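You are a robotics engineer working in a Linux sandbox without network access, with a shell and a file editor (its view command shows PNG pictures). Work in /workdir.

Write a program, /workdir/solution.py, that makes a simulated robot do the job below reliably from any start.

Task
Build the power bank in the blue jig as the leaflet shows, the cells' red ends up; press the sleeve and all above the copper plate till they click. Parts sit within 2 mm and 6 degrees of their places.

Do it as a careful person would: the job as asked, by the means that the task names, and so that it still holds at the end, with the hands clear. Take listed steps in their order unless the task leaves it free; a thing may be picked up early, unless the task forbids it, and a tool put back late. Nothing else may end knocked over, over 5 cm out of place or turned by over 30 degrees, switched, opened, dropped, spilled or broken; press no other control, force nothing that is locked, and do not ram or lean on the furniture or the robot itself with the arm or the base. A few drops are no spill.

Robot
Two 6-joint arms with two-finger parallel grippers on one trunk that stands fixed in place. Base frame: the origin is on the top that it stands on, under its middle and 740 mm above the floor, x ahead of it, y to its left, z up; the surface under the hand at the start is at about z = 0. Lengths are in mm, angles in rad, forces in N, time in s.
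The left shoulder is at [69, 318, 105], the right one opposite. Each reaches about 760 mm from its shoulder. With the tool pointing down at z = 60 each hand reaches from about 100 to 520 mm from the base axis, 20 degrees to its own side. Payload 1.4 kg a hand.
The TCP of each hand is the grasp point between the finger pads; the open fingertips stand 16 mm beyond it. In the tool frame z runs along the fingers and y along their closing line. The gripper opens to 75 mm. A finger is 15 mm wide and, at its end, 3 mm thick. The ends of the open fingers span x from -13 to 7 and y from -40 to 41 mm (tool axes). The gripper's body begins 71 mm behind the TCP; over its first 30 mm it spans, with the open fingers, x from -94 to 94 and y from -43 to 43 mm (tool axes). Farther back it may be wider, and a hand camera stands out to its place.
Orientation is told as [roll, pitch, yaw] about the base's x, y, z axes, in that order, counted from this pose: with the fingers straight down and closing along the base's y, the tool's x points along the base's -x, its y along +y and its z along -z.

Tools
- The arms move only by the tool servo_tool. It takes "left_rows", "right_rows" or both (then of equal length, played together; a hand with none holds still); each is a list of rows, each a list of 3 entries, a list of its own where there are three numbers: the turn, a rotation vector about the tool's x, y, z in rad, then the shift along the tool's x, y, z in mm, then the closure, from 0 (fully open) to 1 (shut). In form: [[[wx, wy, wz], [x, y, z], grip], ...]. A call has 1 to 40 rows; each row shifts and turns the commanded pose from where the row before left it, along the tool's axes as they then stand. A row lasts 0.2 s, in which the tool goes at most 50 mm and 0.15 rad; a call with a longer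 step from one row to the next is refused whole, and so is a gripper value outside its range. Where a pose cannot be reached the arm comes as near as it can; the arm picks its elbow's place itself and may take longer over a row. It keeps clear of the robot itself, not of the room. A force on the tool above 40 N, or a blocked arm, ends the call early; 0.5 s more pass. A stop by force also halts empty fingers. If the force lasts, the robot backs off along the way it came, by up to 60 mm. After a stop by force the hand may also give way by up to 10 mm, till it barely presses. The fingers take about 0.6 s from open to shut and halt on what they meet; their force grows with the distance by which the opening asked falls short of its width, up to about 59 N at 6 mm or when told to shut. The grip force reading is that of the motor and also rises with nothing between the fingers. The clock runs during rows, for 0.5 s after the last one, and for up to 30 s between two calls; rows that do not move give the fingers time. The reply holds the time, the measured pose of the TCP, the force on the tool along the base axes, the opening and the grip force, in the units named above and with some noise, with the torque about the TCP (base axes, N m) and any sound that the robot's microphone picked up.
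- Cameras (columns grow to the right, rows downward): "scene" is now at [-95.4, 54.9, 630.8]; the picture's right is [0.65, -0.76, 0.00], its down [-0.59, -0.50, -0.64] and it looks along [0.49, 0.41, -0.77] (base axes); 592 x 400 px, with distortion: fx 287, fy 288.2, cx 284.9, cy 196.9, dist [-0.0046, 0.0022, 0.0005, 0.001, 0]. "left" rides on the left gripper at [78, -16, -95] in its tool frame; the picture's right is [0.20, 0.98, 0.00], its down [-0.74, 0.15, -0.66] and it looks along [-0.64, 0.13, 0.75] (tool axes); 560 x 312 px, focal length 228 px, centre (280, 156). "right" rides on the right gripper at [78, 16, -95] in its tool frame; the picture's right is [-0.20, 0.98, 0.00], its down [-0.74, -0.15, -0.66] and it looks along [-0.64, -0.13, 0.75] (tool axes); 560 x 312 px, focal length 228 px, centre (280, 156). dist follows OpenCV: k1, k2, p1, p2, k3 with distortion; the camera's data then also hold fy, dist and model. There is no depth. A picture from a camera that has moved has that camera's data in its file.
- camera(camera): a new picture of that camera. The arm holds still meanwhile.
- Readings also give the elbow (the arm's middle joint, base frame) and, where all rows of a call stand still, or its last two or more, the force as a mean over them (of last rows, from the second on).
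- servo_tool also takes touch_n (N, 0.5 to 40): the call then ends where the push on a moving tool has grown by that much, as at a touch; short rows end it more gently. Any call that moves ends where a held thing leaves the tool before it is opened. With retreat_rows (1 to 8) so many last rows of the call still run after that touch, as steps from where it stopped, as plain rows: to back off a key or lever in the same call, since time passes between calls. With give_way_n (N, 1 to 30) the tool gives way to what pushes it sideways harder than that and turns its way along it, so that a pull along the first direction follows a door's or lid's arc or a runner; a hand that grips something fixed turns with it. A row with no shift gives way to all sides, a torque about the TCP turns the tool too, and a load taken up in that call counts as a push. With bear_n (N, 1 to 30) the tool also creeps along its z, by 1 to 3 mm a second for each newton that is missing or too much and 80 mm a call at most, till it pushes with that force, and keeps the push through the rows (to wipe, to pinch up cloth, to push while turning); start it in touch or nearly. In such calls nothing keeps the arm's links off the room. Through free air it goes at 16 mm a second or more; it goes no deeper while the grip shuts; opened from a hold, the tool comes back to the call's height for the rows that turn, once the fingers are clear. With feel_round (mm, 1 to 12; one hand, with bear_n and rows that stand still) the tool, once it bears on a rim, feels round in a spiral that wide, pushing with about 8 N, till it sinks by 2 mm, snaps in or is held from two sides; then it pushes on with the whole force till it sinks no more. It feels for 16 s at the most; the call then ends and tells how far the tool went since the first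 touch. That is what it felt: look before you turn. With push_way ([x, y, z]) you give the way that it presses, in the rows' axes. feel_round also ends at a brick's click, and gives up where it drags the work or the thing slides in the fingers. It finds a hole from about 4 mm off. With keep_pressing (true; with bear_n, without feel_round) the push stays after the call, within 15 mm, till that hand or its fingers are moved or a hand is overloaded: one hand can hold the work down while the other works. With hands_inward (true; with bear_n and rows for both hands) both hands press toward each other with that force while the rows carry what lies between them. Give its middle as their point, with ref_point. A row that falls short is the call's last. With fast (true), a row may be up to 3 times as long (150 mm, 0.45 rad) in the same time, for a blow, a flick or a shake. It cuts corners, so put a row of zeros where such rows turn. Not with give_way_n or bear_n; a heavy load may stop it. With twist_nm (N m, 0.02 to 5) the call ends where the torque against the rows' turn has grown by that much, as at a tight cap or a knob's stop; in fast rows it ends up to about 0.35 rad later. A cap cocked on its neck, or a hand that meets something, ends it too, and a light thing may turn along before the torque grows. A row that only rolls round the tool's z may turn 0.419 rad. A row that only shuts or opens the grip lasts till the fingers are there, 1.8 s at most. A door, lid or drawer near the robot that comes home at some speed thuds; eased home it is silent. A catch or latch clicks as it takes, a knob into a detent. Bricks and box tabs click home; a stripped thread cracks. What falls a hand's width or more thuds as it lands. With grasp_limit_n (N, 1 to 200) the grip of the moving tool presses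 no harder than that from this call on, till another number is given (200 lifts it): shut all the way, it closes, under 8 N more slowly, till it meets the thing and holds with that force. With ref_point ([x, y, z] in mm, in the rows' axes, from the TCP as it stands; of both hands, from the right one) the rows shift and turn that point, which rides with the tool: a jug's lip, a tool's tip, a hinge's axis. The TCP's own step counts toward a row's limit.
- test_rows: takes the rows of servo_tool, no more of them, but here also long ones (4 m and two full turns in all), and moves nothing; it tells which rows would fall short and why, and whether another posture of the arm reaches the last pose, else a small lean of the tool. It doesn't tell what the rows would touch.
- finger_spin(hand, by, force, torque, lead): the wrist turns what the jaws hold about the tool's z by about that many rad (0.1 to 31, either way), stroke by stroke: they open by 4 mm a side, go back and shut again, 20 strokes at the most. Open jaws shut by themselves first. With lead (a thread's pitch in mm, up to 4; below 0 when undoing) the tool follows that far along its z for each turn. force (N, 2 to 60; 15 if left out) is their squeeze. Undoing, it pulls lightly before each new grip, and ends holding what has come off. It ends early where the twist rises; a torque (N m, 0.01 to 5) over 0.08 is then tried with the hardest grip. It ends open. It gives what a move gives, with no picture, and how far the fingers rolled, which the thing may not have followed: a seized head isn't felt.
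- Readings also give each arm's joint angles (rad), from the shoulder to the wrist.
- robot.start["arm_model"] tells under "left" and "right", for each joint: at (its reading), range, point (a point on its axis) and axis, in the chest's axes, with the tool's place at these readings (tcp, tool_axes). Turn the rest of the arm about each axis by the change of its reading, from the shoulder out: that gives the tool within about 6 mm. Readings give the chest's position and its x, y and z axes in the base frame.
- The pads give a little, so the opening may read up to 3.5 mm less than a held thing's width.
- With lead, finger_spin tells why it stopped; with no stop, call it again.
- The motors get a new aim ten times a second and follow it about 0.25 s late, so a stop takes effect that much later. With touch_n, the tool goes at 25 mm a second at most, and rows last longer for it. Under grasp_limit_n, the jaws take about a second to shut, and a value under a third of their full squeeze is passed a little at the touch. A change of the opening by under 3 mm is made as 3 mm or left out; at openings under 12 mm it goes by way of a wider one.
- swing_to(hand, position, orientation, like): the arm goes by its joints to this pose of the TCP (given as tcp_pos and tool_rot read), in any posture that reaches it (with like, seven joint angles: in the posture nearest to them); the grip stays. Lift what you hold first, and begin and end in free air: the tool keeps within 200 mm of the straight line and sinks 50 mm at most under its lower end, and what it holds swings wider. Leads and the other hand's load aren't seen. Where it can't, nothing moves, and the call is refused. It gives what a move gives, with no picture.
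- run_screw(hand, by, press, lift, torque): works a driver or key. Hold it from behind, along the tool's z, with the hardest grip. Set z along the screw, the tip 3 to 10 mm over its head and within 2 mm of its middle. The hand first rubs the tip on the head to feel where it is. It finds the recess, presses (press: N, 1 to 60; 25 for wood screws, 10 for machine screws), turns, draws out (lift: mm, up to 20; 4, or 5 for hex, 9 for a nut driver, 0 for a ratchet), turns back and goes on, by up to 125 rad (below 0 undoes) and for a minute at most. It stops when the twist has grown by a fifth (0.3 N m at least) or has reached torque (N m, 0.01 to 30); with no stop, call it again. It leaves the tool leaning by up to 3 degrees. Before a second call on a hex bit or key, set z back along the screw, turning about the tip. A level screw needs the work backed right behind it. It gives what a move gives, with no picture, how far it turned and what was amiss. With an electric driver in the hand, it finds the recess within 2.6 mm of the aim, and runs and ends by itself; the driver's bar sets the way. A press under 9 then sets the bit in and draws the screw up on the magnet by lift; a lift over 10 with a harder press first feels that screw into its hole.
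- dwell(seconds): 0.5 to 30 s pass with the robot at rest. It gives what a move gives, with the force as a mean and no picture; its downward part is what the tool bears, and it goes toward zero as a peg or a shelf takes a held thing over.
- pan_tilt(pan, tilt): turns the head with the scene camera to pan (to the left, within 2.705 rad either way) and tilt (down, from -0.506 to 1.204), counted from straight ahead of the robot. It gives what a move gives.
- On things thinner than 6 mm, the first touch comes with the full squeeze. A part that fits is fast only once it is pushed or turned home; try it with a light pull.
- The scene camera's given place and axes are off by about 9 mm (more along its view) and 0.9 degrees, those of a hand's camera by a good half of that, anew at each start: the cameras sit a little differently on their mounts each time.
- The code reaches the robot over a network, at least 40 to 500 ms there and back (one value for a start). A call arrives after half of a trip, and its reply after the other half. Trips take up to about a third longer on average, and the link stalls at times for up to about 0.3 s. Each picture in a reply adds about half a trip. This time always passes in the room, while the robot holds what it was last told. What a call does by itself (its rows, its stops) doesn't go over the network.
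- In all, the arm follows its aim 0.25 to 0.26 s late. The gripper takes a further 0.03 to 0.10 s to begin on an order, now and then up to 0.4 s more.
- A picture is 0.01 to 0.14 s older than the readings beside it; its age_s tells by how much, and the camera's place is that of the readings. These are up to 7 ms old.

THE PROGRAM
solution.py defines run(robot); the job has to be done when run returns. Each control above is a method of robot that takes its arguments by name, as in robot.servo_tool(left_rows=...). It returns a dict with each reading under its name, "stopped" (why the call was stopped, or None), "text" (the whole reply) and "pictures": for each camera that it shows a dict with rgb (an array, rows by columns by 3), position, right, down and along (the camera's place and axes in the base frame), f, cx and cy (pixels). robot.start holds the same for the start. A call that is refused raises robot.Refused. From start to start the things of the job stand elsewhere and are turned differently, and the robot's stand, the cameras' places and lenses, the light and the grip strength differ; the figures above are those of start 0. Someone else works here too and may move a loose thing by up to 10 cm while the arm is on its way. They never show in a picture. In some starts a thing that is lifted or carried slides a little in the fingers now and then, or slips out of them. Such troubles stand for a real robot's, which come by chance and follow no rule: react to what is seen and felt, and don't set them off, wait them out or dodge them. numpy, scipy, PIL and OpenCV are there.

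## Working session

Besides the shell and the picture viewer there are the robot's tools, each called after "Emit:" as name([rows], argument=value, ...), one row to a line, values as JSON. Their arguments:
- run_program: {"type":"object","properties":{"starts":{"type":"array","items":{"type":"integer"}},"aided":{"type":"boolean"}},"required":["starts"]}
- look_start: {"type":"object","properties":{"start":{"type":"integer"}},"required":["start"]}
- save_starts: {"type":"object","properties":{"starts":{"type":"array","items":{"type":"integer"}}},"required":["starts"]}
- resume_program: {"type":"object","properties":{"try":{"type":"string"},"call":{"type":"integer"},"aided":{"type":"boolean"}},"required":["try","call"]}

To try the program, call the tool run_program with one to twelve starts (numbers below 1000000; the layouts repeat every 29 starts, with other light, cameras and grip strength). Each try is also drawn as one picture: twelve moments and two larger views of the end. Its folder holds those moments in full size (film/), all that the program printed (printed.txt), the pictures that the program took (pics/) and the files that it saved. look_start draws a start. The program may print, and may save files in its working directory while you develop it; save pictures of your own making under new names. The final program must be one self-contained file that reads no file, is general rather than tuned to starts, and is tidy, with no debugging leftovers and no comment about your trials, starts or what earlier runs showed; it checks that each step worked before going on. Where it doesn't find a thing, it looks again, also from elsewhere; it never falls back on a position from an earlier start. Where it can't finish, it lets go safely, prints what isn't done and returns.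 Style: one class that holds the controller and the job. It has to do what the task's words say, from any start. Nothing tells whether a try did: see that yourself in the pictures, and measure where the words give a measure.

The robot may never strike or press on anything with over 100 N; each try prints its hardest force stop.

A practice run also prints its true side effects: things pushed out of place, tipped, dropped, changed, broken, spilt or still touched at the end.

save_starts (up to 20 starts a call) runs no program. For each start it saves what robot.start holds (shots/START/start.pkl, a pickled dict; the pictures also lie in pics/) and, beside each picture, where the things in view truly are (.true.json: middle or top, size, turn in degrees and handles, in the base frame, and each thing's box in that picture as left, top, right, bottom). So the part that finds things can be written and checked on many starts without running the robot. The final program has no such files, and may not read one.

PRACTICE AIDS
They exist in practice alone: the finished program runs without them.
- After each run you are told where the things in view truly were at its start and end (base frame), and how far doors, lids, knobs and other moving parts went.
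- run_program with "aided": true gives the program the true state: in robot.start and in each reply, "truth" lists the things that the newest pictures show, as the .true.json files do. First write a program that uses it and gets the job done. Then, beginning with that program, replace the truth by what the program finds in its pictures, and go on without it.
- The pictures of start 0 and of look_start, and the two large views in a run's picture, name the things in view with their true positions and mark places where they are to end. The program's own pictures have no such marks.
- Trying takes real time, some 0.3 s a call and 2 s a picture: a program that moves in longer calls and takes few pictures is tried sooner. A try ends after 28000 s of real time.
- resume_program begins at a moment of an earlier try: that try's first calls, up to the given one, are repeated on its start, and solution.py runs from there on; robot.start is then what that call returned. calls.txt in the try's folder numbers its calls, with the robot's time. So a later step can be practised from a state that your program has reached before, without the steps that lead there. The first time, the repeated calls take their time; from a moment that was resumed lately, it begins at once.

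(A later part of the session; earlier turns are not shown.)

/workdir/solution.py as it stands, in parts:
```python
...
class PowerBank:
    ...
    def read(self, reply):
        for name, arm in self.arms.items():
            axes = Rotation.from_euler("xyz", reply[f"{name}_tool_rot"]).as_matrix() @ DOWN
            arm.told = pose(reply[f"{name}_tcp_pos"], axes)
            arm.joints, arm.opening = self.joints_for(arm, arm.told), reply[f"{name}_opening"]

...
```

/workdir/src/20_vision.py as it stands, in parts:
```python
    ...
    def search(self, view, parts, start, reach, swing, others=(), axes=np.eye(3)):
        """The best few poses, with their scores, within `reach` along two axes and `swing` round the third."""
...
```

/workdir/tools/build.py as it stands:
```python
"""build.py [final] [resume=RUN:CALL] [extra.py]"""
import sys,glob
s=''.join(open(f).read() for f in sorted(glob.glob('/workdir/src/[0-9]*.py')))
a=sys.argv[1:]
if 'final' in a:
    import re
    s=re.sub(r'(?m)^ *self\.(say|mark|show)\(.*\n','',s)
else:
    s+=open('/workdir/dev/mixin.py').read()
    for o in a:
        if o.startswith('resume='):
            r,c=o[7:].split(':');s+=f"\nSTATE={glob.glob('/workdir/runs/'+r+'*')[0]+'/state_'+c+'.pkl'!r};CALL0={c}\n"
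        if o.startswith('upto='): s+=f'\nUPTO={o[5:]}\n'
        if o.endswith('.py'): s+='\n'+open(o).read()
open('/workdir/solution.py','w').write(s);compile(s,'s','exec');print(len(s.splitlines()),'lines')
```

```bash
cd /workdir && cat src/45_plan.py src/60_job.py src/90_run.py dev/mixin.py
```

```text
    # ------------------------------------------------------------------ planning

    @staticmethod
    def lying(thing):
        return thing.pose[2, 2] < 0.5

    def spins(self, name, place):
        """The poses in which a part is the same as in this one and a hand can close on it level."""
        turns = PARTS[name].turns or (24 if place[2, 2] > 0.97 else 2)
        spins = [place @ flat(0, 0, 0, 2 * np.pi * k / turns) for k in range(turns)]
        if name == "button" and place[2, 2] < 0.5:
            spins += [spin @ pose(Z * self.models[name].top, DOWN) for spin in spins]
        return spins

    @staticmethod
    def grasp(place, angle, width, cost):
        """The fingertips at a place on a part, closing along its y and tilted from its z about that line."""
        return Record(tool=place @ pose(axes=turn(Y * angle) @ DOWN) @ pose(-TIP), width=width, cost=cost)

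    def upright_grasps(self, name):
        part = PARTS[name]
        holds = [(flat(0, 0, part.tip, np.pi / 2 * (name == "port cover")), part.width, 0)]
        if name == "bottom cap":
            holds += [(flat(0, y, 2.5), 5, 12) for y in (-25.5, 25.5)]
        if part.turns == 1:
            holds += [(flat(0, 0, part.tip, np.pi), part.width, 0)]
        return [self.grasp(place @ pose(Z * 6 * abs(np.sin(angle))), angle, width, cost + more * (1 + (part.level > 0)))
                for place, width, cost in holds for tilt, more in {0: 0, 8: 0.5, 16: 2, 24: 5, 32: 10}.items()
                for angle in np.radians(sorted({-tilt, tilt}))]

    def lying_grasps(self, name, tilts):
        """Grasps of a round part whose x points up or down, at some tilts from its axis."""
        width, top = PARTS[name].width, self.models[name].top
        return [self.grasp(pose((np.sign(angle) * max(2 + 6 * abs(np.cos(angle)) - width / 2, -4), 0, 0.6 * top)), angle, width, cost)
                for tilt, cost in tilts.items() for angle in np.radians([-tilt, tilt])]

    def end_grasps(self, name):
        """Grasps of a lying round part by its ends."""
        width, top = PARTS[name].width, self.models[name].top
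        return [self.grasp(pose((width / 2 - 2 - 6 * np.sin(abs(angle)), 0, top / 2), np.c_[-way * Y, way * Z, -X]), angle, top, 3 + 4 * abs(angle))
                for way in (-1, 1) for angle in np.radians([0, -20, 20, 38])]

    def strain(self, arm, tool, rise):
        """What speaks against an arm's being at a pose and rising straight from it."""
        postures = [self.reach(arm, raised(tool, height), 0.03) for height in (-4, rise)]
        if postures[0] is None or postures[1] is None:
            return np.inf
        margins = np.minimum(postures - JOINT_LOW, JOINT_HIGH - postures).min(0)
        return 10 * np.maximum(0.25 - margins, 0).sum() + norm(tool[:3, 3] - arm.base) / 150 + abs(postures[0][5])

    def clearance(self, arm, tool, opening, boxes, heights):
        """The least room of the empty hand at some heights on its way up from a pose."""
        room = np.inf
        for step in np.diff(heights, prepend=0):
            tool = self.lifted(arm, tool, step)
            if tool is None or room < -7:
                return -99
            balls = self.balls_of(arm, self.reach(arm, tool, 0.0), opening)
            tips = balls[:, 3] + norm(balls[:, :3] - tool[:3, 3]) < 25
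            room = min(room, self.distances(boxes, balls).min(), (balls[:, 2] - balls[:, 3] + 5 * tips).min() - 2)
        return room

    def cheapest(self, arm, places, grasp, rise, weigh, limit):
        """The best of a part's poses for a grasp, by their cost, the arm's strain and a dearer weighing."""
        offers = [(cost + self.strain(arm, place @ grasp.tool, rise), place) for cost, place in places if cost < limit]
        best = Record(cost=np.inf)
        for cost, place in sorted(offers, key=lambda offer: offer[0])[:40]:
            if cost < min(best.cost, limit):
                more, opening = weigh(place @ grasp.tool)
                if cost + more < best.cost:
                    best = Record(cost=cost + more, place=place, opening=opening)
        return best

    def weigh_pick(self, arm, tool, width, boxes):
        """What speaks against bringing open fingers down round a width, and the best opening for it."""
        rooms = {}
        for opening in (min(width + extra, 75) for extra in (17, 11, 7)):
            rooms[opening] = self.clearance(arm, tool, opening, boxes, (2.5, 10, 25, 55, 85))
            if not -7 < rooms[opening] < (opening - width) / 2 - 3.5:
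                break
        opening = max(rooms, key=rooms.get)
        return (0.6 * max(6 - rooms[opening], 0) ** 2 if rooms[opening] > 1 else np.inf), opening

    def stop_over(self, arm, tool, width, boxes):
        """How far over a pose the hand has to stay for its fingers to be free of all that stands there."""
        heights = (height for height in np.r_[0:8:1.0, 8:25:2.0]
                   if self.clearance(arm, tool, width + 3, boxes, (height + 0.5,)) > 0.3)
        return next(heights, np.inf)

    def weigh_put(self, arm, tool, width, boxes, slack):
        """What speaks against letting go of a part at most `slack` over its place, and the opening for it."""
        height, opening = self.stop_over(arm, tool, width, boxes) if slack else 0, min(width + (7 if slack else 16), 75)
        heights = height + np.array([4, 15, 40] if slack else [0.5, 15, 50, 85])
        room = self.clearance(arm, tool, opening, boxes, heights) if height <= slack else -1
        return (0.3 * height + 0.4 * max(4 + 2 * (not slack) - room, 0) ** 2 if room > 0.5 else np.inf), opening

    def failed(self, arm, tool):
        """What speaks against a pose near which the arm has failed before."""
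        return sum(6 for name, other in self.failures if name == arm.name and norm(gap(tool, other) * (60, 60, 60, 1, 1, 1)) < 14)

    def plan(self, thing, grasps, targets, rise=15, slack=0.0):
        """The best arm, grasp and pair of poses to take a part to one of some targets, or None."""
        best, starts = Record(cost=PLAN_LIMIT), [(0, place) for place in self.spins(thing.name, thing.pose)]
        for arm in self.arms.values():
            boxes, without = self.obstacles(arm), self.obstacles(arm, [thing])
            for grasp in sorted(grasps, key=lambda grasp: grasp.cost):
                def weigh(tool, weighing, *more):
                    cost, opening = weighing(arm, tool, grasp.width, *more)
                    return cost + self.failed(arm, tool), opening

                cost = grasp.cost + (arm is not self.busy)
                pick = self.cheapest(arm, starts, grasp, 15, lambda tool: weigh(tool, self.weigh_pick, boxes), best.cost - cost - 1)
                put = self.cheapest(arm, targets, grasp, rise, lambda tool: weigh(tool, self.weigh_put, without, slack), best.cost - cost - pick.cost)
                if cost + pick.cost + put.cost < best.cost:
                    best = Record(cost=cost + pick.cost + put.cost, thing=thing, arm=arm, grasp=grasp, pick=pick, put=put)
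        return best if best.cost < PLAN_LIMIT else None

    def seat_of(self, name, hole=(0, 0, 0)):
        """Where a part belongs, whether or not the parts under it are there yet."""
        base = self.jig.pose if PARTS[name].on == "jig" else self.seat_of(PARTS[name].on)
        return base @ pose(np.add(PARTS[name].seat, hole))

    def stack_top(self):
        return max(thing.pose[2, 3] + self.models[thing.name].top for thing in self.stack)

    def plan_seating(self, thing, seat):
        """A plan that takes a part straight to its seat, or None."""
        if self.lying(thing):
            return None
        part = PARTS[thing.name]
        rise = max(self.stack_top() - seat[2, 3] if thing.name in ("cell", "sleeve") else 0, part.entry) + 10
        targets = [(0, place) for place in self.spins(thing.name, seat)]
        return self.plan(thing, self.upright_grasps(thing.name), targets, rise, max(part.entry - 1.5, 1))

    def free_spots(self, thing):
        """Some spots of bare table near the jig, well apart, each with what speaks against it."""
        boxes = self.boxes([(other.pose @ place, half, corner) for other in self.things if other is not thing
                            for place, half, corner in self.models[other.name].boxes] + self.fixtures(self.busy))
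        room = self.measure(boxes, self.table * (1, 1, 0.3)).min(0) - self.models[thing.name].radius
        away = self.table[:, :2] - self.jig.pose[:2, 3]
        costs = 0.15 * np.maximum(55 - room, 0) + norm(away) / 150 + 10 * self.interest
        spots = []
        for index in np.argsort(costs):
            point = self.table[index, :2]
            fair = room[index] > 14 and -250 < away[index, 1] < 400 and 110 < point[0] < self.jig.pose[0, 3] + 170
            if fair and len(spots) < 14 and all(norm(point - other) > 44 for _, other in spots):
                spots.append((costs[index], point))
        return spots

    def plan_standing(self, thing):
        """A plan that stands a part on a free spot from which one of the arms can seat it, or None."""
        name, part, lying = thing.name, PARTS[thing.name], self.lying(thing)
        if part.level and name != "port cover":
            return None
        seats = self.spins(name, self.seat_of(name))
        onward = [(arm, grasp.tool, grasp.cost + min(self.strain(arm, seat @ grasp.tool, part.entry + 10) for seat in seats))
                  for arm in self.arms.values() for grasp in self.upright_grasps(name) if grasp.cost < 5]
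        onward = sorted((way for way in onward if way[2] < np.inf), key=lambda way: way[2])[:6]
        leans = {0: 0, 10: 0.5, 17: 1.5, 24: 5} if lying and name != "cell" else {0: 0}
        targets = []
        for cost, point in self.free_spots(thing):
            yaws = np.arange(12) * np.pi / 6
            ways = [min((more + self.strain(arm, flat(*point, 0, yaw) @ tool, 15) for arm, tool, more in onward), default=np.inf) for yaw in yaws]
            for index, yaw in enumerate(yaws):
                way = min(ways[index::12] if part.turns == 1 else ways[index % 6::6] if part.turns else ways)
                targets += [(cost + way + more, self.tipped(name, (*point, 0), yaw, np.radians(lean)) @ flat(0, 0, 0, spin))
                            for lean, more in leans.items() for spin in ((0, np.pi) if lean else (0,))]
        return self.plan(thing, self.lying_grasps(name, RAISING) if lying else self.upright_grasps(name), targets)

    def plan_laying(self, thing):
        """A plan that lays a lying round part on a free spot where it is easier to raise, or None."""
        name, targets = thing.name, []
        if PARTS[name].turns or not self.lying(thing):
            return None
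        onward = self.lying_grasps(name, {62: 0})
        for (cost, point), yaw in itertools.product(self.free_spots(thing), np.arange(12) * np.pi / 6):
            spins = self.spins(name, self.tipped(name, (*point, 0), yaw))
            way = min(self.strain(arm, spin @ grasp.tool, 15) for arm in self.arms.values() for grasp in onward for spin in spins)
            targets += [(cost + way, spin) for spin in spins[:2]]
        return self.plan(thing, self.lying_grasps(name, {90: 0, 72: 1, 108: 1, 55: 3, 125: 3}) + self.end_grasps(name), targets)

    # ------------------------------------------------------------------ the job

    def at_hand(self, name):
        """The loose parts of a kind, the nearest to the jig first; they are searched for if none is known."""
        if not any(thing.proof >= SURE for thing in self.loose(name)):
            self.explore([name])
        things = [thing for thing in self.loose(name) if thing.proof >= SURE] or self.loose(name)
        return sorted(things, key=lambda thing: norm(self.middle(thing) - self.jig.pose[:3, 3]))

    def shift(self, thing):
        """Stands a part on a free spot from which it can be seated; False if there is no way to."""
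        plan = self.plan_standing(thing) or self.plan_laying(thing)
        self.say("SHIFT", thing.name, thing.pose[:3, 3], plan and (plan.arm.name, plan.cost, plan.put.place[:3, 3], plan.put.place[2, 2], plan.grasp.tool[:3, 2]))
        if plan and self.pick(plan) and not self.put_down(plan.arm, plan.put.place, plan.put.opening) and self.holds(plan.arm):
            self.put_down(plan.arm, plan.origin, plan.pick.opening)
        return plan is not None

    def riders(self, bearer):
        """The small parts that lie on or in a thing."""
        model = self.models[bearer.name]
        return [thing for thing in self.loose() if self.models[thing.name].radius < 15 and thing is not bearer
                and (np.abs(carry(inverse(bearer.pose), self.middle(thing))[:2]) < model.half + 2).all()]

    def neighbours(self, thing):
        """The loose parts that stand close enough to a part to be in the hand's way, the nearest first."""
        def apart(other):
            return norm(self.middle(other) - self.middle(thing)) - self.models[other.name].radius - self.models[thing.name].radius

        return sorted((other for other in self.loose() if other is not thing and apart(other) < 50), key=apart)

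    def mount(self, name, hole):
        """Fetches one part and seats it, first moving what is in the way; whether it is done."""
        for _ in range(10):
            things = self.at_hand(name)
            if not things:
                return False
            riders = self.riders(things[0]) + self.riders(self.jig) if name == "bottom cap" else []
            if riders and self.shift(riders[0]):
                continue
            plan = next(filter(None, (self.plan_seating(thing, self.seat_of(name, hole)) for thing in things)), None)
            if plan:
                self.say("PLAN", name, plan.arm.name, plan.cost, plan.thing.pose[:3, 3], plan.grasp.tool[:3, 2], plan.pick.opening)
                offset = inverse(self.jig.pose) @ plan.put.place
                if self.pick(plan) and self.seat(plan, self.jig.pose @ offset):
                    return True
                if self.holds(plan.arm):
                    self.put_down(plan.arm, plan.origin, plan.pick.opening)
            else:
                if not any(self.shift(thing) for thing in things + self.neighbours(things[0])):
                    return False
        return False

    def build(self):
        if not self.jig:
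            self.survey()
            self.stack = [self.jig]
            self.say([(t.name, self.middle(t).round().tolist(), round(float(t.proof), 2)) for t in self.things])
            self.robot.pan_tilt(pan=float(np.arctan2(self.jig.pose[1, 3], self.jig.pose[0, 3])), tilt=1.1)
            self.mark("surveyed")
        steps = [(name, hole) for name in PARTS for hole in (HOLES if name == "cell" else [(0, 0, 0)])]
        for name, hole in steps[len(self.stack) - 1:globals().get("UPTO", 99)]:
            if not self.mount(name, hole):
                print("Not done:", name)
                break
            self.mark("built " + name)
        self.park(self.busy)

def run(robot):
    PowerBank(robot).build()


# ---- dev only
import pickle, time, os, traceback
np.set_printoptions(precision=2, suppress=True, linewidth=200)
class Tap:
    def __init__(s, robot): s.r = robot; s.start = robot.start; s.Refused = robot.Refused; s.log = [('start', {}, robot.start)]; s.n = globals().get('CALL0', 0); s.pic = 0; s.out = open('log.txt', 'w'); print('CALL0=%d' % s.n, file=s.out)
    def __getattr__(s, name):
        def f(**kw):
            r = getattr(s.r, name)(**kw); s.n += 1; s.log.append((name, kw, r))
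            if name == 'camera': s.pic += 1; print('   #%d PIC %d %s' % (s.n, s.pic, kw['camera']), file=s.out, flush=True)
            if name == 'servo_tool':
                h = 'left' if 'left_rows' in kw else 'right'; o = {k: v for k, v in kw.items() if 'rows' not in k}
                odd = {k: v for k, v in r.items() if not k.startswith(('left_', 'right_', 'chest', 'head', 'text', 'clock', 'pictures', 'stopped', 'truth')) and 'allow a turn' not in k and 'stops so far' not in k}
                if r['stopped'] or odd or o: print('   #%d %s n=%d %s pos %s F %s op %s %s %s' % (s.n, h[0], len(kw[h + '_rows']), o, r[h + '_tcp_pos'], r[h + '_force'], r[h + '_opening'], r['stopped'] or '', odd or ''), file=s.out, flush=True)
            return r
        return f
def _say(self, *a): print(*[round(float(x), 2) if isinstance(x, (float, np.floating)) else x for x in a], file=self.robot.out, flush=True)
PowerBank.say = _say
def _mark(self, tag):
    d = {k: v for k, v in self.__dict__.items() if k not in ('robot', 'models', 'say')}
    for a in self.arms.values():
        if a.last: a.last.maps = {}
    d['views'] = []
    pickle.dump(d, open('state_%d.pkl' % self.robot.n, 'wb')); self.say('== MARK', self.robot.n, tag, 'cpu %.0f' % time.process_time(), 'wall %.0f' % (time.time() - T0))
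PowerBank.mark = _mark
def _show(self, view, fits, title):
    im = (255 * np.clip(view.image / 235, 0, 1) ** .75).astype(np.uint8)[..., ::-1]; sc = 2
    im = cv2.resize(im, None, fx=sc, fy=sc, interpolation=cv2.INTER_CUBIC)
    for f, col in zip(fits, ((0, 255, 0), (255, 255, 0), (0, 255, 255))):
        for p, w in zip(f.seen.pixels, f.pull) if f.count else ():
            cv2.circle(im, tuple(np.rint(((p + .5) * sc - .5) * 16).astype(int)), 10, col if w > .25 else (255, 0, 255), -1, cv2.LINE_AA, 4)
    im = im[::-1, ::-1].copy(); cv2.putText(im, '%d %s' % (self.robot.n, title), (263, 20), 0, .6, (0, 255, 255))
    os.makedirs('show', exist_ok=True); cv2.imwrite('show/%03d.png' % self.robot.n, im)
PowerBank.show = _show
def run(robot):
    global T0
    T0 = time.time(); tap = Tap(robot)
    if globals().get('STATE'): tap.start = pickle.load(open('/workdir/shots/11/start.pkl', 'rb'))
    job = PowerBank(tap)
    try:
        if globals().get('STATE'):
            job.__dict__.update(pickle.load(open(STATE, 'rb')))
            job.skin = job.finger_points()
            for t in job.stack[1:]: t.pose[2, 3] = job.seat_of(t.name)[2, 3]
        job.build()
    except Exception:
        print(traceback.format_exc()[-1200:]); traceback.print_exc(file=tap.out)
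    pickle.dump(tap.log, open('log.pkl', 'wb')); job.mark('end')
```

```bash
cd /workdir && cat src/50_hands.py
```

```text
    # ------------------------------------------------------------------ picking

    def hover(self, arm, tool, height=CRUISE + 6):
        """Takes the hand over a pose, with all of it and of its load above a height."""
        joints = self.reach(arm, tool, 0.0)
        path = joints is not None and self.climb(arm, joints, height)
        return bool(path) and self.travel(arm, path[-1])

    def sink(self, arm, tool):
        """Takes the tool down to a pose, along the way on which it would climb from there."""
        joints = self.reach(arm, tool, 0.0)
        if joints is None:
            return False
        path = self.climb(arm, joints, self.lowest(arm, arm.goal) - 6) or [joints]
        return self.follow(arm, self.line(arm.goal, path[-1])[1:-1:3] + path[::-1])

    def rise(self, arm, height=CRUISE + 6):
        """Lifts the hand straight up, gently at first, till it is above a height."""
        path = self.climb(arm, arm.joints, height)
        if path and len(path) > 1:
            return self.follow(arm, [path[0] * (1 - k) + path[1] * k for k in (0.2, 0.5)] + path[1:])
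        return bool(path)

    def height_over(self, arm, tool):
        return self.tool_at(arm, arm.joints)[2, 3] - tool[2, 3]

    def land(self, arm, tool, tolerance):
        """Brings the tool down on a pose, again if it comes to rest too far off; whether it got there."""
        for _ in range(4):
            moved = self.glide(arm, tool, 4)
            miss = gap(tool, self.tool_at(arm, arm.joints))[3:]
            self.say("  land", miss)
            if not moved or miss[2] > 5 or (np.abs(miss @ tool[:3, :3]) < tolerance).all():
                break
        return miss[2] < 3 and norm(miss) < 5

    def settled(self, name, place):
        """The resting pose nearest to a fitted one, on the table unless it is clearly higher."""
        rest, middle = self.rested(name, place, 0), Z * self.models[name].top / 2
        level = carry(place, middle)[2] - carry(rest, middle)[2]
        return raised(rest, level if level > 2.2 else np.clip(level, -1.0, 1.5))

    def spot(self, view, thing):
        """The resting pose of a loose part as a view shows it; None, with the record put right, if it is not so."""
        found, name = self.sight(view, thing), thing.name
        self.say("  spot", name, found.quality, found.share, gap(thing.pose, found.pose) * [57, 57, 57, 1, 1, 1])
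        self.show(view, [found], "spot " + name)
        known, self.things = self.things, [other for other in self.things if other is not thing]
        rivals = []
        if not PARTS[name].turns and (name != "cell" or self.lying(thing)):
            point = self.middle(thing) * (1, 1, 0)
            guesses = [flat(*point)] + self.fallen(name, point, np.arctan2(thing.pose[1, 2], thing.pose[0, 2]))
            rivals = self.best_fits(view, name, [(place, 0) for place in guesses], 6)
        self.things = known
        for rival in rivals[:1]:
            alike = rival.pose[:3, 2] @ found.pose[:3, 2]
            if (abs(alike) if name == "button" else alike) < 0.9 and rival.quality > max(found.quality + 0.05, self.models[name].fair):
                self.say("  RIVAL", rival.quality, alike)
                self.forget(thing, 0)
                self.add(name, self.settled(name, rival.pose), *self.unrest(name))
                return None
        if found.quality < self.models[name].fair:
            self.say("  GONE", name)
            self.forget(thing)
            return None
        return self.settled(name, found.pose)

    def forget(self, thing, worth=1.0):
        """Drops a part that is not where it was, and makes the table round that place worth a look."""
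        if thing in self.things:
            self.things.remove(thing)
        thing.proof, self.views = -1, []
        self.interest += worth * np.exp(-(norm(self.table[:, :2] - thing.pose[:2, 3]) / 110) ** 2)

    def approach(self, plan):
        """Brings the open fingers round a part, by pictures from above and from close by; its pose, or None."""
        arm, grasp, thing = plan.arm, plan.grasp, plan.thing
        spin, tool = inverse(thing.pose) @ plan.pick.place, plan.pick.place @ grasp.tool
        self.use(arm)
        if not (self.set_fingers(arm, plan.pick.opening) and self.hover(arm, tool)):
            return None
        view = self.look(arm)
        self.scan(view)
        for height in (22, 0):
            place = self.spot(view, thing) if thing in self.things else self.forget(thing)
            if place is None:
                return None
            tool = place @ spin @ grasp.tool
            if self.clearance(arm, tool, plan.pick.opening, self.obstacles(arm, [thing]), (3, 10, 25, 55)) < -1:
                self.say("  BLOCKED")
                return None
            if height and self.height_over(arm, tool) > 45:
                if not self.sink(arm, raised(tool, height)):
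                    return None
                view = self.look(arm)
        tolerance = (1.5, 1.5, 0.7 if PARTS[thing.name].level else 1.2)
        return place @ spin if self.glide(arm, raised(tool, 9), 7) and self.land(arm, tool, tolerance) else None

    def pick(self, plan):
        """Takes a part into the hand and lifts it; False if it is not held."""
        arm, grasp, thing = plan.arm, plan.grasp, plan.thing
        plan.origin = self.approach(plan)
        if plan.origin is not None:
            self.set_fingers(arm, 0, grasp_limit_n=GRIP)
        if plan.origin is None or not -4.5 < arm.opening - grasp.width < 2:
            self.say("  MISSED", thing.name, arm.opening)
            self.failures.append((arm.name, plan.pick.place @ grasp.tool))
            self.set_fingers(arm, plan.pick.opening)
            self.rise(arm)
            return False
        held, planned = inverse(self.tool_at(arm, arm.joints)) @ plan.origin, inverse(grasp.tool)
        arm.held = thing.name, pose(np.where(Y, planned[:3, 3], held[:3, 3]), planned[:3, :3])
        arm.taken, arm.width = arm.held[1], arm.opening
        self.things.remove(thing)
        self.views = []
        self.rise(arm)
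        return self.holds(arm)

    def holds(self, arm):
        """Whether the hand still has its part; if not, the table under it is to be searched."""
        if arm.held and arm.opening < arm.width - 3:
            self.say("  LOST", arm.held[0])
            self.forget(Record(pose=self.tool_at(arm, arm.joints)))
            arm.held = None
            self.set_fingers(arm, 75)
            self.mark("lost")
        return arm.held is not None

    def sight_load(self, view, arm):
        """Measures how the held part sits in the hand; far from how it was taken only on clear evidence."""
        name, start = arm.held[0], view.tool @ pose(TIP)
        parts, axes = [(name, pose(-TIP) @ arm.taken)], np.kron(np.eye(2), view.tool[:3, :3])
        narrow, wide = (axes @ np.diag(np.r_[np.radians([0.6, tilt, 0.6]), shift, 0.6, depth] ** 2) @ axes.T
                        for tilt, shift, depth in ((1.5, 1.2, 0.8), (8, 6, 6)))
        found = self.fit(view, parts, start, narrow, widths=(3, 2, 1, 0.6))
        offers = self.search(view, parts, start, 12, 0.15, axes=view.tool[:3, [2, 0, 1]])
        slid = max((self.fit(view, parts, start, wide, first=first) for _, first in offers), key=lambda fit: fit.score, default=found)
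        self.say("  load", name, found.score, found.count, gap(pose(TIP), inverse(view.tool) @ found.pose) * [57, 57, 57, 1, 1, 1], "wide", slid.score, slid.count, gap(pose(TIP), inverse(view.tool) @ slid.pose) * [57, 57, 57, 1, 1, 1])
        if slid.score > found.score + 0.1 + 3 / max(slid.count, 1):
            self.say("  SLID")
            found, arm.taken = slid, inverse(view.tool) @ slid.pose @ parts[0][1]
        arm.held = name, inverse(view.tool) @ found.pose @ parts[0][1]
        return found

    # ------------------------------------------------------------------ pressing

    def give(self, arm):
        """By how much the commands must lead the soft joints for the load or the fingertips to press down with 1 N."""
        points, ways, tool = self.true_chain(arm, arm.joints)
        return np.cross(ways, carry(tool, arm.held[1][:3, 3] if arm.held else TIP) - points) @ -Z / STIFFNESS

    def bear(self, arm, tool, shifts, forces=LIGHT):
        """Leads the tool through some shifts from a pose while it presses straight down."""
        give, path = self.give(arm), [self.reach(arm, pose(shift) @ tool, 0.0) for shift in shifts]
        path = [joints + give * force for joints, force in zip(path, np.broadcast_to(forces, len(path))) if joints is not None]
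        return bool(path) and self.follow(arm, path, free=False)

    def touch(self, arm, tool, height):
        """Comes down to a height over a pose and bears lightly there; returns the height that it sinks to."""
        self.bear(arm, tool, np.outer(height + np.array([3, 1, 0, 0, 0]), Z), np.array([0, 0, 0.4, 1, 1]) * LIGHT)
        return self.height_over(arm, tool)

    def relax(self, arm):
        return self.follow(arm, list(np.linspace(arm.goal, arm.joints, 3)[1:]), free=False)

    def press(self, arm):
        """Pushes straight down, harder and harder till something clicks; whether it did."""
        heard, rest = self.clicks, arm.joints
        for force in PUSHES:
            goal = arm.joints + self.give(arm) * force
            moved = self.follow(arm, [(arm.goal + goal) / 2, goal, goal], free=False)
            self.say("    press", force, gap(self.tool_at(arm, rest), self.tool_at(arm, arm.joints))[3:], self.robot.log[-1][2][arm.name + "_force"], self.clicks - heard)
            if not moved or self.clicks > heard:
                break
        self.follow(arm, list(np.linspace(arm.goal, rest, 4)[1:]), free=False)
        return self.clicks > heard

    @staticmethod
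    def spiral(radii, height):
        """Shifts along a level spiral that takes one turn from each radius to the next."""
        turns = np.arange(1, 8 * len(radii) - 7) / 8
        radius = np.interp(turns, np.arange(len(radii)), radii)
        return np.c_[radius * np.cos(2 * np.pi * turns), radius * np.sin(2 * np.pi * turns), np.full(len(turns), height)]

    def rub(self, arm, tool, rim):
        """Sets the load on the rim of its seat and rubs it round there, till it has clearly sunk in."""
        level = self.touch(arm, tool, rim + 0.5)
        self.say("    touch", gap(tool, self.tool_at(arm, arm.joints))[2:] * [57, 1, 1, 1] - [0, 0, 0, rim])
        for radii in RUBS:
            if self.height_over(arm, tool) < max(rim - 2.5, level - 2) or not self.bear(arm, tool, self.spiral(radii, level + 0.3)):
                break
            self.say("    rub", radii[-1], gap(tool, self.tool_at(arm, arm.joints))[2:] * [57, 1, 1, 1] - [0, 0, 0, rim])

    def let_go(self, arm, opening):
        """Opens the fingers on a part that no longer bears; returns its name and pose."""
        self.relax(arm)
        name, place = arm.held[0], self.tool_at(arm, arm.joints) @ arm.held[1]
        self.set_fingers(arm, opening)
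        arm.held = None
        return name, place

    def put_down(self, arm, place, opening):
        """Sets the held part down at a pose and enters it there; False if it could not be done."""
        if not self.hover(arm, place @ inverse(arm.held[1])) or not self.holds(arm):
            return False
        view = self.look(arm)
        load = self.sight_load(view, arm)
        self.show(view, [load], "put")
        tool, level = place @ inverse(arm.held[1]), np.inf
        if self.sink(arm, raised(tool, 9)) and self.holds(arm):
            level = self.touch(arm, tool, 0.5)
            level = self.touch(arm, tool, level - 1) if level < -2 else level
        self.say("  put", level)
        if level > 6:
            self.failures.append((arm.name, tool))
            self.rise(arm)
            return False
        name, actual = self.let_go(arm, opening)
        self.add(name, self.rested(name, actual, place[2, 3] * (place[2, 3] > 12 and place[2, 2] > 0.5)), *self.unrest(name))
        self.views = []
        self.rise(arm)
        return True

    # ------------------------------------------------------------------ seating

    def sight_stack(self, view, others):
        """The jig's pose as a view shows it by the parts on it, which have some play."""
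        back = inverse(self.jig.pose)
        parts = [(part.name, back @ part.pose) for part in self.stack]
        others = others + self.before(view, parts, self.jig.pose, [(other.name, other.pose) for other in self.loose()], 5)
        whole = self.fit(view, parts, self.jig.pose, self.doubt_in(view, self.jig) + spread(0.1, 0.3, 0.7, 0.3), others, widths=(3, 2, 1, 0.6))
        own = self.fit(view, parts[1:] or parts, whole.pose, spread(0.1, 0.6, 0.8, 0.3), others)
        self.say("  stack", whole.score, whole.count, gap(self.jig.pose, whole.pose) * [57, 57, 57, 1, 1, 1], own.score, own.count, gap(whole.pose, own.pose)[2:] * [57, 1, 1, 1])
        return own

    def aim(self, arm, offset):
        """The tool's pose that puts the held part at an offset from the jig, by a new picture."""
        view = self.look(arm)
        load = self.sight_load(view, arm)
        stack = self.sight_stack(view, [(arm.held[0], view.tool @ arm.held[1])])
        self.show(view, [load, stack], "aim " + arm.held[0])
        return stack.pose @ offset @ inverse(arm.held[1])

    def confined(self, arm, tool, offset):
        """Whether a picture shows the held part over its seat while the hand tugs it sideways."""
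        level, way = self.height_over(arm, tool) + 0.3, unit(tool[:3, 0] * 0.6 + tool[:3, 1]) * (1, 1, 0)
        self.bear(arm, tool, [way * shift + Z * level for shift in (3, 6, 9, 9)], 0.7 * LIGHT)
        miss = gap(self.aim(arm, offset), self.tool_at(arm, arm.joints))[3:]
        self.say("  tug", miss)
        self.bear(arm, tool, [way * shift + Z * level for shift in (4, 0)])
        return norm(miss[:2]) < 2.2

    def insert(self, arm, tool, offset, width):
        """One attempt to bring the held part home from just over its seat; whether it worked."""
        name, part, heard = arm.held[0], PARTS[arm.held[0]], self.clicks
        stop = min(self.stop_over(arm, tool, width, self.obstacles(arm)), part.entry - 1.5)
        self.rub(arm, tool, part.entry)
        for force in (1, 1.5, 2.5) if part.entry - stop > 4.5 else ():
            level = self.height_over(arm, tool)
            if not stop + 1.5 < level < part.entry - 1.2:
                break
            depths = np.linspace(level, stop + 2 * (stop > 7), int((level - stop) / 5) + 2)
            self.bear(arm, tool, np.vstack([np.outer(depths, Z), self.spiral((4, 0), depths[-1])]), force * LIGHT)
        level = self.height_over(arm, tool)
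        self.say("  down", stop, level)
        if not self.holds(arm) or level > part.entry + 4:
            return False
        if part.click and name != "port cover":
            return self.clicks > heard or self.press(arm)
        return level < part.entry - 8 if name == "cell" else self.confined(arm, tool, offset)

    def seat(self, plan, seat):
        """Brings the held part to its seat, presses it if it is to click, and lets go; False if it is not there."""
        arm, name = plan.arm, plan.arm.held[0]
        part, offset = PARTS[name], inverse(self.jig.pose) @ seat
        above = max(self.stack_top() + 8 - seat[2, 3], part.entry + 15)
        if not self.hover(arm, raised(seat @ inverse(arm.held[1]), above)) or not self.holds(arm):
            return False
        tool, heard = self.aim(arm, offset), self.clicks
        self.sink(arm, raised(tool, part.entry + 6))
        for yaw in YAW_TRIALS:
            if not self.holds(arm):
                return False
            tool = self.aim(arm, offset @ flat(0, 0, 0, yaw))
            self.mark("aimed " + name)
            if self.insert(arm, tool, offset, plan.grasp.width):
                break
            self.say("  AGAIN", name)
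            self.relax(arm)
            self.glide(arm, raised(tool, part.entry + 7), 4)
        else:
            self.rise(arm, self.stack_top() + 12)
            return False
        self.let_go(arm, plan.put.opening)
        self.stack.append(self.add(name, self.jig.pose @ offset, built=True))
        self.rise(arm, self.stack_top() + 12)
        self.check(arm)
        if name == "port cover" and self.clicks == heard:
            self.set_fingers(arm, 0)
            top = raised(tool, self.models[name].top - part.tip)
            self.sink(arm, raised(top, 9))
            self.say("  top", self.touch(arm, top, 2))
            self.press(arm)
            self.rise(arm, self.stack_top() + 12)
            self.set_fingers(arm, 40)
            self.check(arm)
        return True

    def check(self, arm):
        """How far the newest part of the stack is from its seat, as a twist, and how well it is seen."""
        view, thing = self.look(arm), self.stack.pop()
        parts = [(thing.name, np.eye(4))]
        moved = self.sight_stack(view, [(thing.name, thing.pose)]).pose @ inverse(self.jig.pose)
        others = [(part.name, moved @ part.pose) for part in self.stack]
        self.stack.append(thing)
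        found = self.grade(view, parts, self.fit(view, parts, moved @ thing.pose, spread(2, 2, 1, 3), others, widths=(3, 2, 1, 0.6)), others)
        self.say("  check", found.score, found.quality, found.count, gap(moved @ thing.pose, found.pose) * [57, 57, 57, 1, 1, 1])
        self.show(view, [found], "check " + thing.name)
```

```bash
cd /workdir && python tools/build.py && python -c "import ast;ast.parse(open('solution.py').read())" && cat tools/lg.sh tools/tr.py && (nohup sh -c 'while true; do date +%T; free -m | sed -n 2p; ps -eo rss,pcpu,cmd --sort=-rss | head -4 | cut -c1-80; sleep 120; done' > /tmp/mem.log 2>&1 &) ; echo ok
```

```text
2070 lines
#!/bin/bash
# lg.sh RUN FROM TO [extra grep -v]   (FROM/TO: regex)
awk -v a="$2" -v b="$3" '$0~a{f=1} f{print} f&&$0~b{exit}' runs/$1*/log.txt | grep -v "PIC\|  sight\|guess\|grasp_limit${4:+\|$4}" | sed 's/np.float64//g; s/  */ /g; s/\[ /[/g' | cut -c1-${W:-170}
"""tr.py RUN a b name...: truth of things along calls (only when changed)"""
import pickle,sys,glob,re
d=glob.glob('/workdir/runs/'+sys.argv[1]+'*')[0];L=pickle.load(open(d+'/log.pkl','rb'));a,b=int(sys.argv[2]),int(sys.argv[3]);last=None
m=re.search(r'CALL0=(\d+)',open(d+'/log.txt').read()[:200]);c0=int(m.group(1)) if m else 0
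for i,(n,kw,r) in enumerate(L):
    if not a<=i+c0<=b: continue
    s=' | '.join('%s %s z%s t%s y%s'%(t['name'].split()[-1],[int(x) for x in t['centre'][:2]],[int(x) for x in t['foot_top_z']],t['tilt'],t.get('yaw')) for k in sys.argv[4:] for t in r.get('truth') or [] if k in t['name']).replace(', ',',').replace('.0','')
    if s!=last: print(i+c0,n[:5],len(kw.get('left_rows',kw.get('right_rows',[]))),s,r.get('heard') or '')
    last=s
ok
```

Emit:
run_program(starts=[29,31,30,34], aided=true)

```text
start 29: the program ran to its end; ended at 1726 s after 1165 calls; force stops 0; side effects: none; picture: runs/019_start29/film.png
truly, at the start (base frame, mm): bottom cap middle [365.0, 407.0, 5.0], turned -87.0 degrees; spring plate middle [271.0, 270.0, 18.0], turned -92.0 degrees; cell frame middle [366.0, 498.0, 38.0], turned 179.0 degrees; round cell middle [440.0, 686.0, 33.0], turned 8.0 degrees; round cell middle [390.0, 658.0, 33.0], turned -31.0 degrees; round cell middle [96.0, 573.0, 33.0], turned 85.0 degrees; round cell middle [151.0, 509.0, 33.0], turned -12.0 degrees; round cell middle [399.0, 610.0, 33.0], turned -20.0 degrees; round cell middle [347.0, 594.0, 33.0], turned 9.0 degrees; round cell middle [120.0, 746.0, 33.0], turned 31.0 degrees; copper contact plate middle [349.0, 267.0, 21.0], turned -92.0 degrees; outer sleeve middle [462.0, 578.0, 33.0], turned -82.0 degrees; charging board middle [427.0, 265.0, 21.0], turned -92.0 degrees; charge indicator middle [159.0, 454.0, 6.0], turned 107.0 degrees; torch module middle [491.0, 117.0, 6.0], turned -108.0 degrees; button cap middle [115.0, 164.0, 5.0], turned -119.0 degrees
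truly, at the end (base frame, mm): bottom cap middle [260.0, 410.0, 17.0], turned -90.0 degrees; copper contact plate middle [260.0, 409.0, 90.0], turned 90.0 degrees; outer sleeve middle [260.0, 410.0, 52.0], turned -89.0 degrees; charging board middle [260.0, 409.0, 97.0], turned -89.0 degrees; charge indicator middle [159.0, 454.0, 6.0], turned 107.0 degrees; torch module middle [491.0, 117.0, 6.0], turned -108.0 degrees; button cap middle [146.0, 525.0, 7.0], turned -151.0 degrees; top cap middle [454.0, 402.0, 13.0], turned -85.0 degrees; port cover middle [423.0, 170.0, 20.0], turned -92.0 degrees
Not done: button

start 31: the program ran to its end; ended at 1183 s after 553 calls; force stops 0; side effects: pw cell4 is still touched; picture: runs/019_start31/film.png
truly, at the start (base frame, mm): bottom cap middle [337.0, 18.0, 5.0], turned -94.0 degrees; spring plate middle [242.0, -183.0, 18.0], turned -84.0 degrees; cell frame middle [357.0, 307.0, 38.0], turned 88.0 degrees; round cell middle [347.0, 193.0, 33.0], turned 12.0 degrees; round cell middle [139.0, -66.0, 33.0], turned -118.0 degrees; round cell middle [98.0, 138.0, 33.0], turned 143.0 degrees; round cell middle [167.0, 326.0, 33.0], turned -171.0 degrees; round cell middle [427.0, 268.0, 33.0], turned -83.0 degrees; round cell middle [390.0, 166.0, 33.0], turned -14.0 degrees; round cell middle [349.0, 147.0, 33.0], turned -80.0 degrees; round cell middle [190.0, -36.0, 33.0], turned 170.0 degrees; copper contact plate middle [319.0, -175.0, 21.0], turned -84.0 degrees; outer sleeve middle [460.0, 175.0, 33.0], turned -90.0 degrees; charging board middle [397.0, -167.0, 21.0], turned -84.0 degrees; charge indicator middle [171.0, -191.0, 6.0], turned 48.0 degrees; torch module middle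 [330.0, -83.0, 6.0], turned -32.0 degrees
truly, at the end (base frame, mm): bottom cap middle [260.0, 10.0, 17.0], turned -90.0 degrees; spring plate middle [260.0, 11.0, 17.0], turned -90.0 degrees; cell frame middle [261.0, 11.0, 54.0], turned -90.0 degrees; round cell middle [251.0, 21.0, 52.0], turned -79.0 degrees; round cell middle [250.0, 43.0, 52.0], turned -60.0 degrees; round cell middle [251.0, 0.0, 52.0], turned 126.0 degrees; round cell middle [639.0, 217.0, 9.0], turned -50.0 degrees; round cell middle [267.0, -301.0, 479.0], turned -15.0 degrees; round cell middle [271.0, 0.0, 52.0], turned -101.0 degrees; round cell middle [271.0, 21.0, 52.0], turned -137.0 degrees; round cell middle [271.0, 43.0, 52.0], turned 124.0 degrees; copper contact plate middle [319.0, -175.0, 21.0], turned -84.0 degrees; outer sleeve middle [460.0, 175.0, 33.0], turned -90.0 degrees; charging board middle [397.0, -167.0, 21.0], turned -84.0 degrees; charge indicator middle [171.0, -191.0, 6.0], turned 48.0 degrees; torch module middle [330.0, -83.0, 6.0], turned -32.0 degrees
Not done: cell

start 30: the program ran to its end; ended at 1399 s after 960 calls; force stops 0; side effects: none; picture: runs/019_start30/film.png
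truly, at the start (base frame, mm): bottom cap middle [353.0, 46.0, 5.0], turned -96.0 degrees; spring plate middle [240.0, -90.0, 18.0], turned -90.0 degrees; cell frame middle [433.0, 199.0, 38.0], turned 6.0 degrees; round cell middle [173.0, 80.0, 33.0], turned 153.0 degrees; round cell middle [349.0, 247.0, 33.0], turned 151.0 degrees; round cell middle [290.0, 422.0, 33.0], turned -51.0 degrees; round cell middle [220.0, 365.0, 33.0], turned -22.0 degrees; round cell middle [397.0, 139.0, 33.0], turned 124.0 degrees; round cell middle [112.0, 81.0, 33.0], turned 59.0 degrees; round cell middle [78.0, -91.0, 33.0], turned 164.0 degrees; round cell middle [181.0, 8.0, 33.0], turned 110.0 degrees; copper contact plate middle [318.0, -90.0, 21.0], turned -90.0 degrees; outer sleeve middle [441.0, 327.0, 33.0], turned -154.0 degrees; charging board middle [396.0, -90.0, 21.0], turned -90.0 degrees; charge indicator middle [473.0, -235.0, 6.0], turned -2.0 degrees; torch module middle [233.0, -224.0, 6.0], turned -1.0 degrees
truly, at the end (base frame, mm): bottom cap middle [260.0, 60.0, 17.0], turned -90.0 degrees; cell frame middle [259.0, 59.0, 54.0], turned -90.0 degrees; round cell middle [270.0, 91.0, 52.0], turned -127.0 degrees; round cell middle [270.0, 48.0, 52.0], turned 60.0 degrees; round cell middle [248.0, 27.0, 52.0], turned 169.0 degrees; round cell middle [270.0, 27.0, 52.0], turned -121.0 degrees; round cell middle [248.0, 70.0, 52.0], turned 41.0 degrees; round cell middle [270.0, 70.0, 52.0], turned 79.0 degrees; round cell middle [248.0, 48.0, 52.0], turned 101.0 degrees; round cell middle [248.0, 91.0, 52.0], turned 167.0 degrees; copper contact plate middle [327.0, -105.0, 21.0], turned -89.0 degrees; outer sleeve middle [260.0, 60.0, 52.0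], turned 90.0 degrees; charging board middle [397.0, -90.0, 21.0], turned -90.0 degrees; charge indicator middle [473.0, -235.0, 6.0], turned -2.0 degrees; torch module middle [233.0, -224.0, 6.0], turned -1.0 degrees; button cap middle [492.0, -176.0, 5.0], turned -102.0 degrees
Not done: copper plate

start 34: the program ran to its end; ended at 897 s after 446 calls; force stops 0; side effects: none; picture: runs/019_start34/film.png
truly, at the start (base frame, mm): bottom cap middle [347.0, 61.0, 5.0], turned -96.0 degrees; spring plate middle [252.0, -175.0, 18.0], turned -94.0 degrees; cell frame middle [146.0, -45.0, 38.0], turned 63.0 degrees; round cell middle [175.0, 241.0, 33.0], turned 179.0 degrees; round cell middle [337.0, 227.0, 33.0], turned -104.0 degrees; round cell middle [261.0, 88.0, 33.0], turned -86.0 degrees; round cell middle [335.0, 292.0, 33.0], turned 147.0 degrees; round cell middle [62.0, 105.0, 33.0], turned 31.0 degrees; round cell middle [135.0, 159.0, 33.0], turned 42.0 degrees; round cell middle [405.0, 265.0, 33.0], turned -35.0 degrees; round cell middle [197.0, 86.0, 33.0], turned 152.0 degrees; copper contact plate middle [329.0, -180.0, 21.0], turned -94.0 degrees; outer sleeve middle [427.0, 186.0, 33.0], turned -33.0 degrees; charging board middle [407.0, -185.0, 21.0], turned -94.0 degrees; charge indicator middle [75.0, -178.0, 6.0], turned 19.0 degrees; top cap middle [454.0, -21.0, 13.0], turned -102.0 degrees
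truly, at the end (base frame, mm): bottom cap middle [260.0, 10.0, 17.0], turned -90.0 degrees; cell frame middle [261.0, 10.0, 54.0], turned 90.0 degrees; round cell middle [250.0, -1.0, 52.0], turned -156.0 degrees; round cell middle [271.0, -1.0, 52.0], turned 168.0 degrees; round cell middle [323.0, 38.0, 16.0], turned -107.0 degrees; round cell middle [271.0, -22.0, 52.0], turned 79.0 degrees; round cell middle [250.0, 21.0, 52.0], turned -11.0 degrees; round cell middle [271.0, 21.0, 52.0], turned 68.0 degrees; round cell middle [250.0, -22.0, 52.0], turned -122.0 degrees; round cell middle [250.0, 42.0, 52.0], turned -163.0 degrees; copper contact plate middle [260.0, 10.0, 90.0], turned -90.0 degrees; outer sleeve middle [260.0, 10.0, 52.0], turned -90.0 degrees; charging board middle [407.0, -185.0, 21.0], turned -94.0 degrees; charge indicator middle [75.0, -178.0, 6.0], turned 19.0 degrees; torch module middle [525.0, -196.0, 6.0], turned 123.0 degrees; button cap middle [369.0, -39.0, 5.0], turned 20.0 degrees
Not done: board
```

```bash
cd /workdir && tail -12 /tmp/mem.log; cat > tools/sum.py <<'E'
"""sum.py RUN...: one line per part"""
import sys,glob,re
for a in sys.argv[1:]:
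  for d in sorted(glob.glob('/workdir/runs/'+a+'*')):
    try: T=open(d+'/log.txt').read().split('\n')
    except Exception: continue
    out=[];cur=[];ex=0
    for l in T:
        w=l.split()
        if not w: continue
        k=w[0]
        if k=='explore': ex+=1; continue
        if ex and k in('PLAN','SHIFT','=='): cur.append('ex%d'%ex); ex=0
        if k=='PLAN': cur.append('P'+w[2][0])
        elif k=='SHIFT': cur.append('SHIFT(%s%s)'%(w[1][:4],'-none' if w[-1]=='None' else ''))
        elif k in('RIVAL','GONE','BLOCKED','MISSED','LOST','SLID','AGAIN','Traceback','TAMP','BAD','REGRIP'): cur.append(k)
        elif k=='rub': cur.append('r')
        elif k=='press': cur.append('p')
        elif k=='check': cur.append('c%s'%w[1])
        elif k.startswith('#') and ('thud' in l): cur.append('THUD'+k)
        elif k.startswith('#') and ('snap' in l): cur.append('snap')
        elif k.startswith('#') and ('left the tool' in l): cur.append('SLIP'+k)
        elif k.startswith('#') and re.search('force (stop|on the)|blocked|out of reach',l): cur.append('STOP'+k)
        elif k=='==' and w[3] in('built','surveyed','end'):
            s=' '.join(cur); s=re.sub(r'((?:\b[rp] )+)',lambda m:m.group(1).replace(' ','')+' ',s+' ')
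            out.append('%s@%s: %s'%(' '.join(w[4:w.index('cpu')]) or w[3],w[2],s.strip())); cur=[]
            if w[3]=='end': out.append(' '.join(w[-4:]))
    print(d.split('/')[-1],' | '.join(out), ' '.join(cur))
E
python tools/sum.py 019
```

```text
12:18:47
Mem:            3984         922        3078          13         212        3061
  RSS %CPU CMD
12:20:47
Mem:            3984         440        2011          13        1772        3544
  RSS %CPU CMD
23788  0.3 /process_api --firecracker-init --addr 0.0.0.0:2024 --max-ws-buffer-s
 5308  0.0 bash /dev/fd/3
019_start29 surveyed@55: ex13 | bottom cap@77: Pc r c0.64 | spring plate@104: Pp rrrrr c0.6 | cell frame@127: Pf r c0.72 | cell@145: Pl r c0.69 | cell@162: Pl c0.62 | cell@179: Pl c0.58 | cell@197: Pl r c0.58 | cell@214: Pl c0.68 | cell@232: Pl r c0.49 | cell@250: Pl r c0.72 | cell@270: ex1 Pl r c0.51 | sleeve@298: Pl rrrrrppp snap p c0.45 | copper plate@464: Pp AGAIN r AGAIN r AGAIN r AGAIN AGAIN r AGAIN Pp AGAIN AGAIN AGAIN r AGAIN r AGAIN r AGAIN Pp r c0.69 | board@494: Pl rrrrrpp snap p c0.68 | end@1165: ex1 SHIFT(butt) STOP#511 SHIFT(butt) Pl SLID rpppppppp AGAIN rrrpppppppp AGAIN pppppppp AGAIN rpppppppp AGAIN rpppppppp AGAIN rrpppppppp AGAIN Pl pppppppp AGAIN pppppppp AGAIN pppppppp AGAIN rpppppppp AGAIN rpppppppp AGAIN pppppppp AGAIN Pl RIVAL MISSED SHIFT(butt) MISSED Pl SLID pppppppp AGAIN pppppppp AGAIN rpppppppp AGAIN rpppppppp AGAIN rpppppppp AGAIN rpppppppp AGAIN Pl SLID rpppppppp AGAIN rpppppppp AGAIN rpppppppp AGAIN rpppppppp AGAIN rpppppppp AGAIN SLID rpppppppp AGAIN SLID Pl pppppppp AGAIN pppppppp AGAIN pppppppp AGAIN rpppppppp AGAIN pppppppp AGAIN rpppppppp AGAIN Pl SLID SLID pppppppp AGAIN SLID rpppppppp AGAIN pppppppp AGAIN pppppppp AGAIN SLID pppppppp AGAIN pppppppp AGAIN | cpu 119 wall 3743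 
019_start30 surveyed@67: ex18 | bottom cap@91: Pc rrr c0.61 | spring plate@118: Pp rrrrr c0.51 | cell frame@141: Pf r c0.8 | cell@158: Pl c0.73 | cell@175: Pl c0.7 | cell@194: Pl c0.75 | cell@212: Pl c0.71 | cell@229: Pl c0.64 | cell@248: Pl c0.77 | cell@265: Pl c0.61 | cell@282: Pl c0.7 | sleeve@309: Pl rrrrrpp snap p c0.48 | end@960: Pp AGAIN AGAIN AGAIN AGAIN r AGAIN r AGAIN Pp r AGAIN AGAIN AGAIN r AGAIN AGAIN AGAIN Pp MISSED Pp AGAIN AGAIN AGAIN AGAIN r AGAIN AGAIN Pp AGAIN r AGAIN r AGAIN rr AGAIN r AGAIN r AGAIN Pp AGAIN AGAIN r AGAIN AGAIN AGAIN AGAIN Pp AGAIN AGAIN r AGAIN AGAIN AGAIN AGAIN Pp AGAIN AGAIN AGAIN AGAIN AGAIN rr AGAIN Pp AGAIN AGAIN AGAIN AGAIN AGAIN AGAIN Pp AGAIN AGAIN AGAIN AGAIN AGAIN AGAIN | cpu 146 wall 2672 
019_start31 surveyed@51: ex10 | bottom cap@72: Pc c0.43 | spring plate@101: Pp rrrrr c0.36 | cell frame@124: Pf c0.72 | cell@144: Pl r c0.62 | cell@162: Pl c0.64 | cell@182: Pl r c0.61 | cell@200: Pl c0.69 | cell@219: Pl r c0.56 | cell@236: Pl c0.6 | end@553: Pl SLIP#244 LOST Pl ex40 SHIFT(cell) THUD#354 STOP#367 SHIFT(cell) SHIFT(cell) SLID SHIFT(cell) SHIFT(cell) SHIFT(cell) SLID ex40 | cpu 158 wall 1805 
019_start34 surveyed@63: ex16 | bottom cap@84: Pc c0.57 | spring plate@105: Pp c0.51 | cell frame@127: Pf r c0.71 | cell@145: Pl c0.49 | cell@210: Pl rrrrr AGAIN rrrrr AGAIN rrrrr AGAIN rrrrr AGAIN rrrrr AGAIN c0.51 | cell@227: Pl c0.55 | cell@245: Pl r c0.56 | cell@264: Pl rr c0.54 | cell@281: Pl c0.51 | cell@298: Pl c0.52 | cell@317: Pl c0.49 | sleeve@345: Pl rrrrrppp snap p c0.39 | copper plate@368: Pp c0.72 | end@446: Pr GONE MISSED ex2 Pr GONE MISSED ex2 Pr GONE MISSED ex3 Pr GONE MISSED ex2 Pr GONE MISSED ex2 Pr GONE MISSED ex2 Pr GONE MISSED ex2 Pr GONE MISSED ex2 Pr MISSED Pr GONE MISSED | cpu 140 wall 1396 
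```

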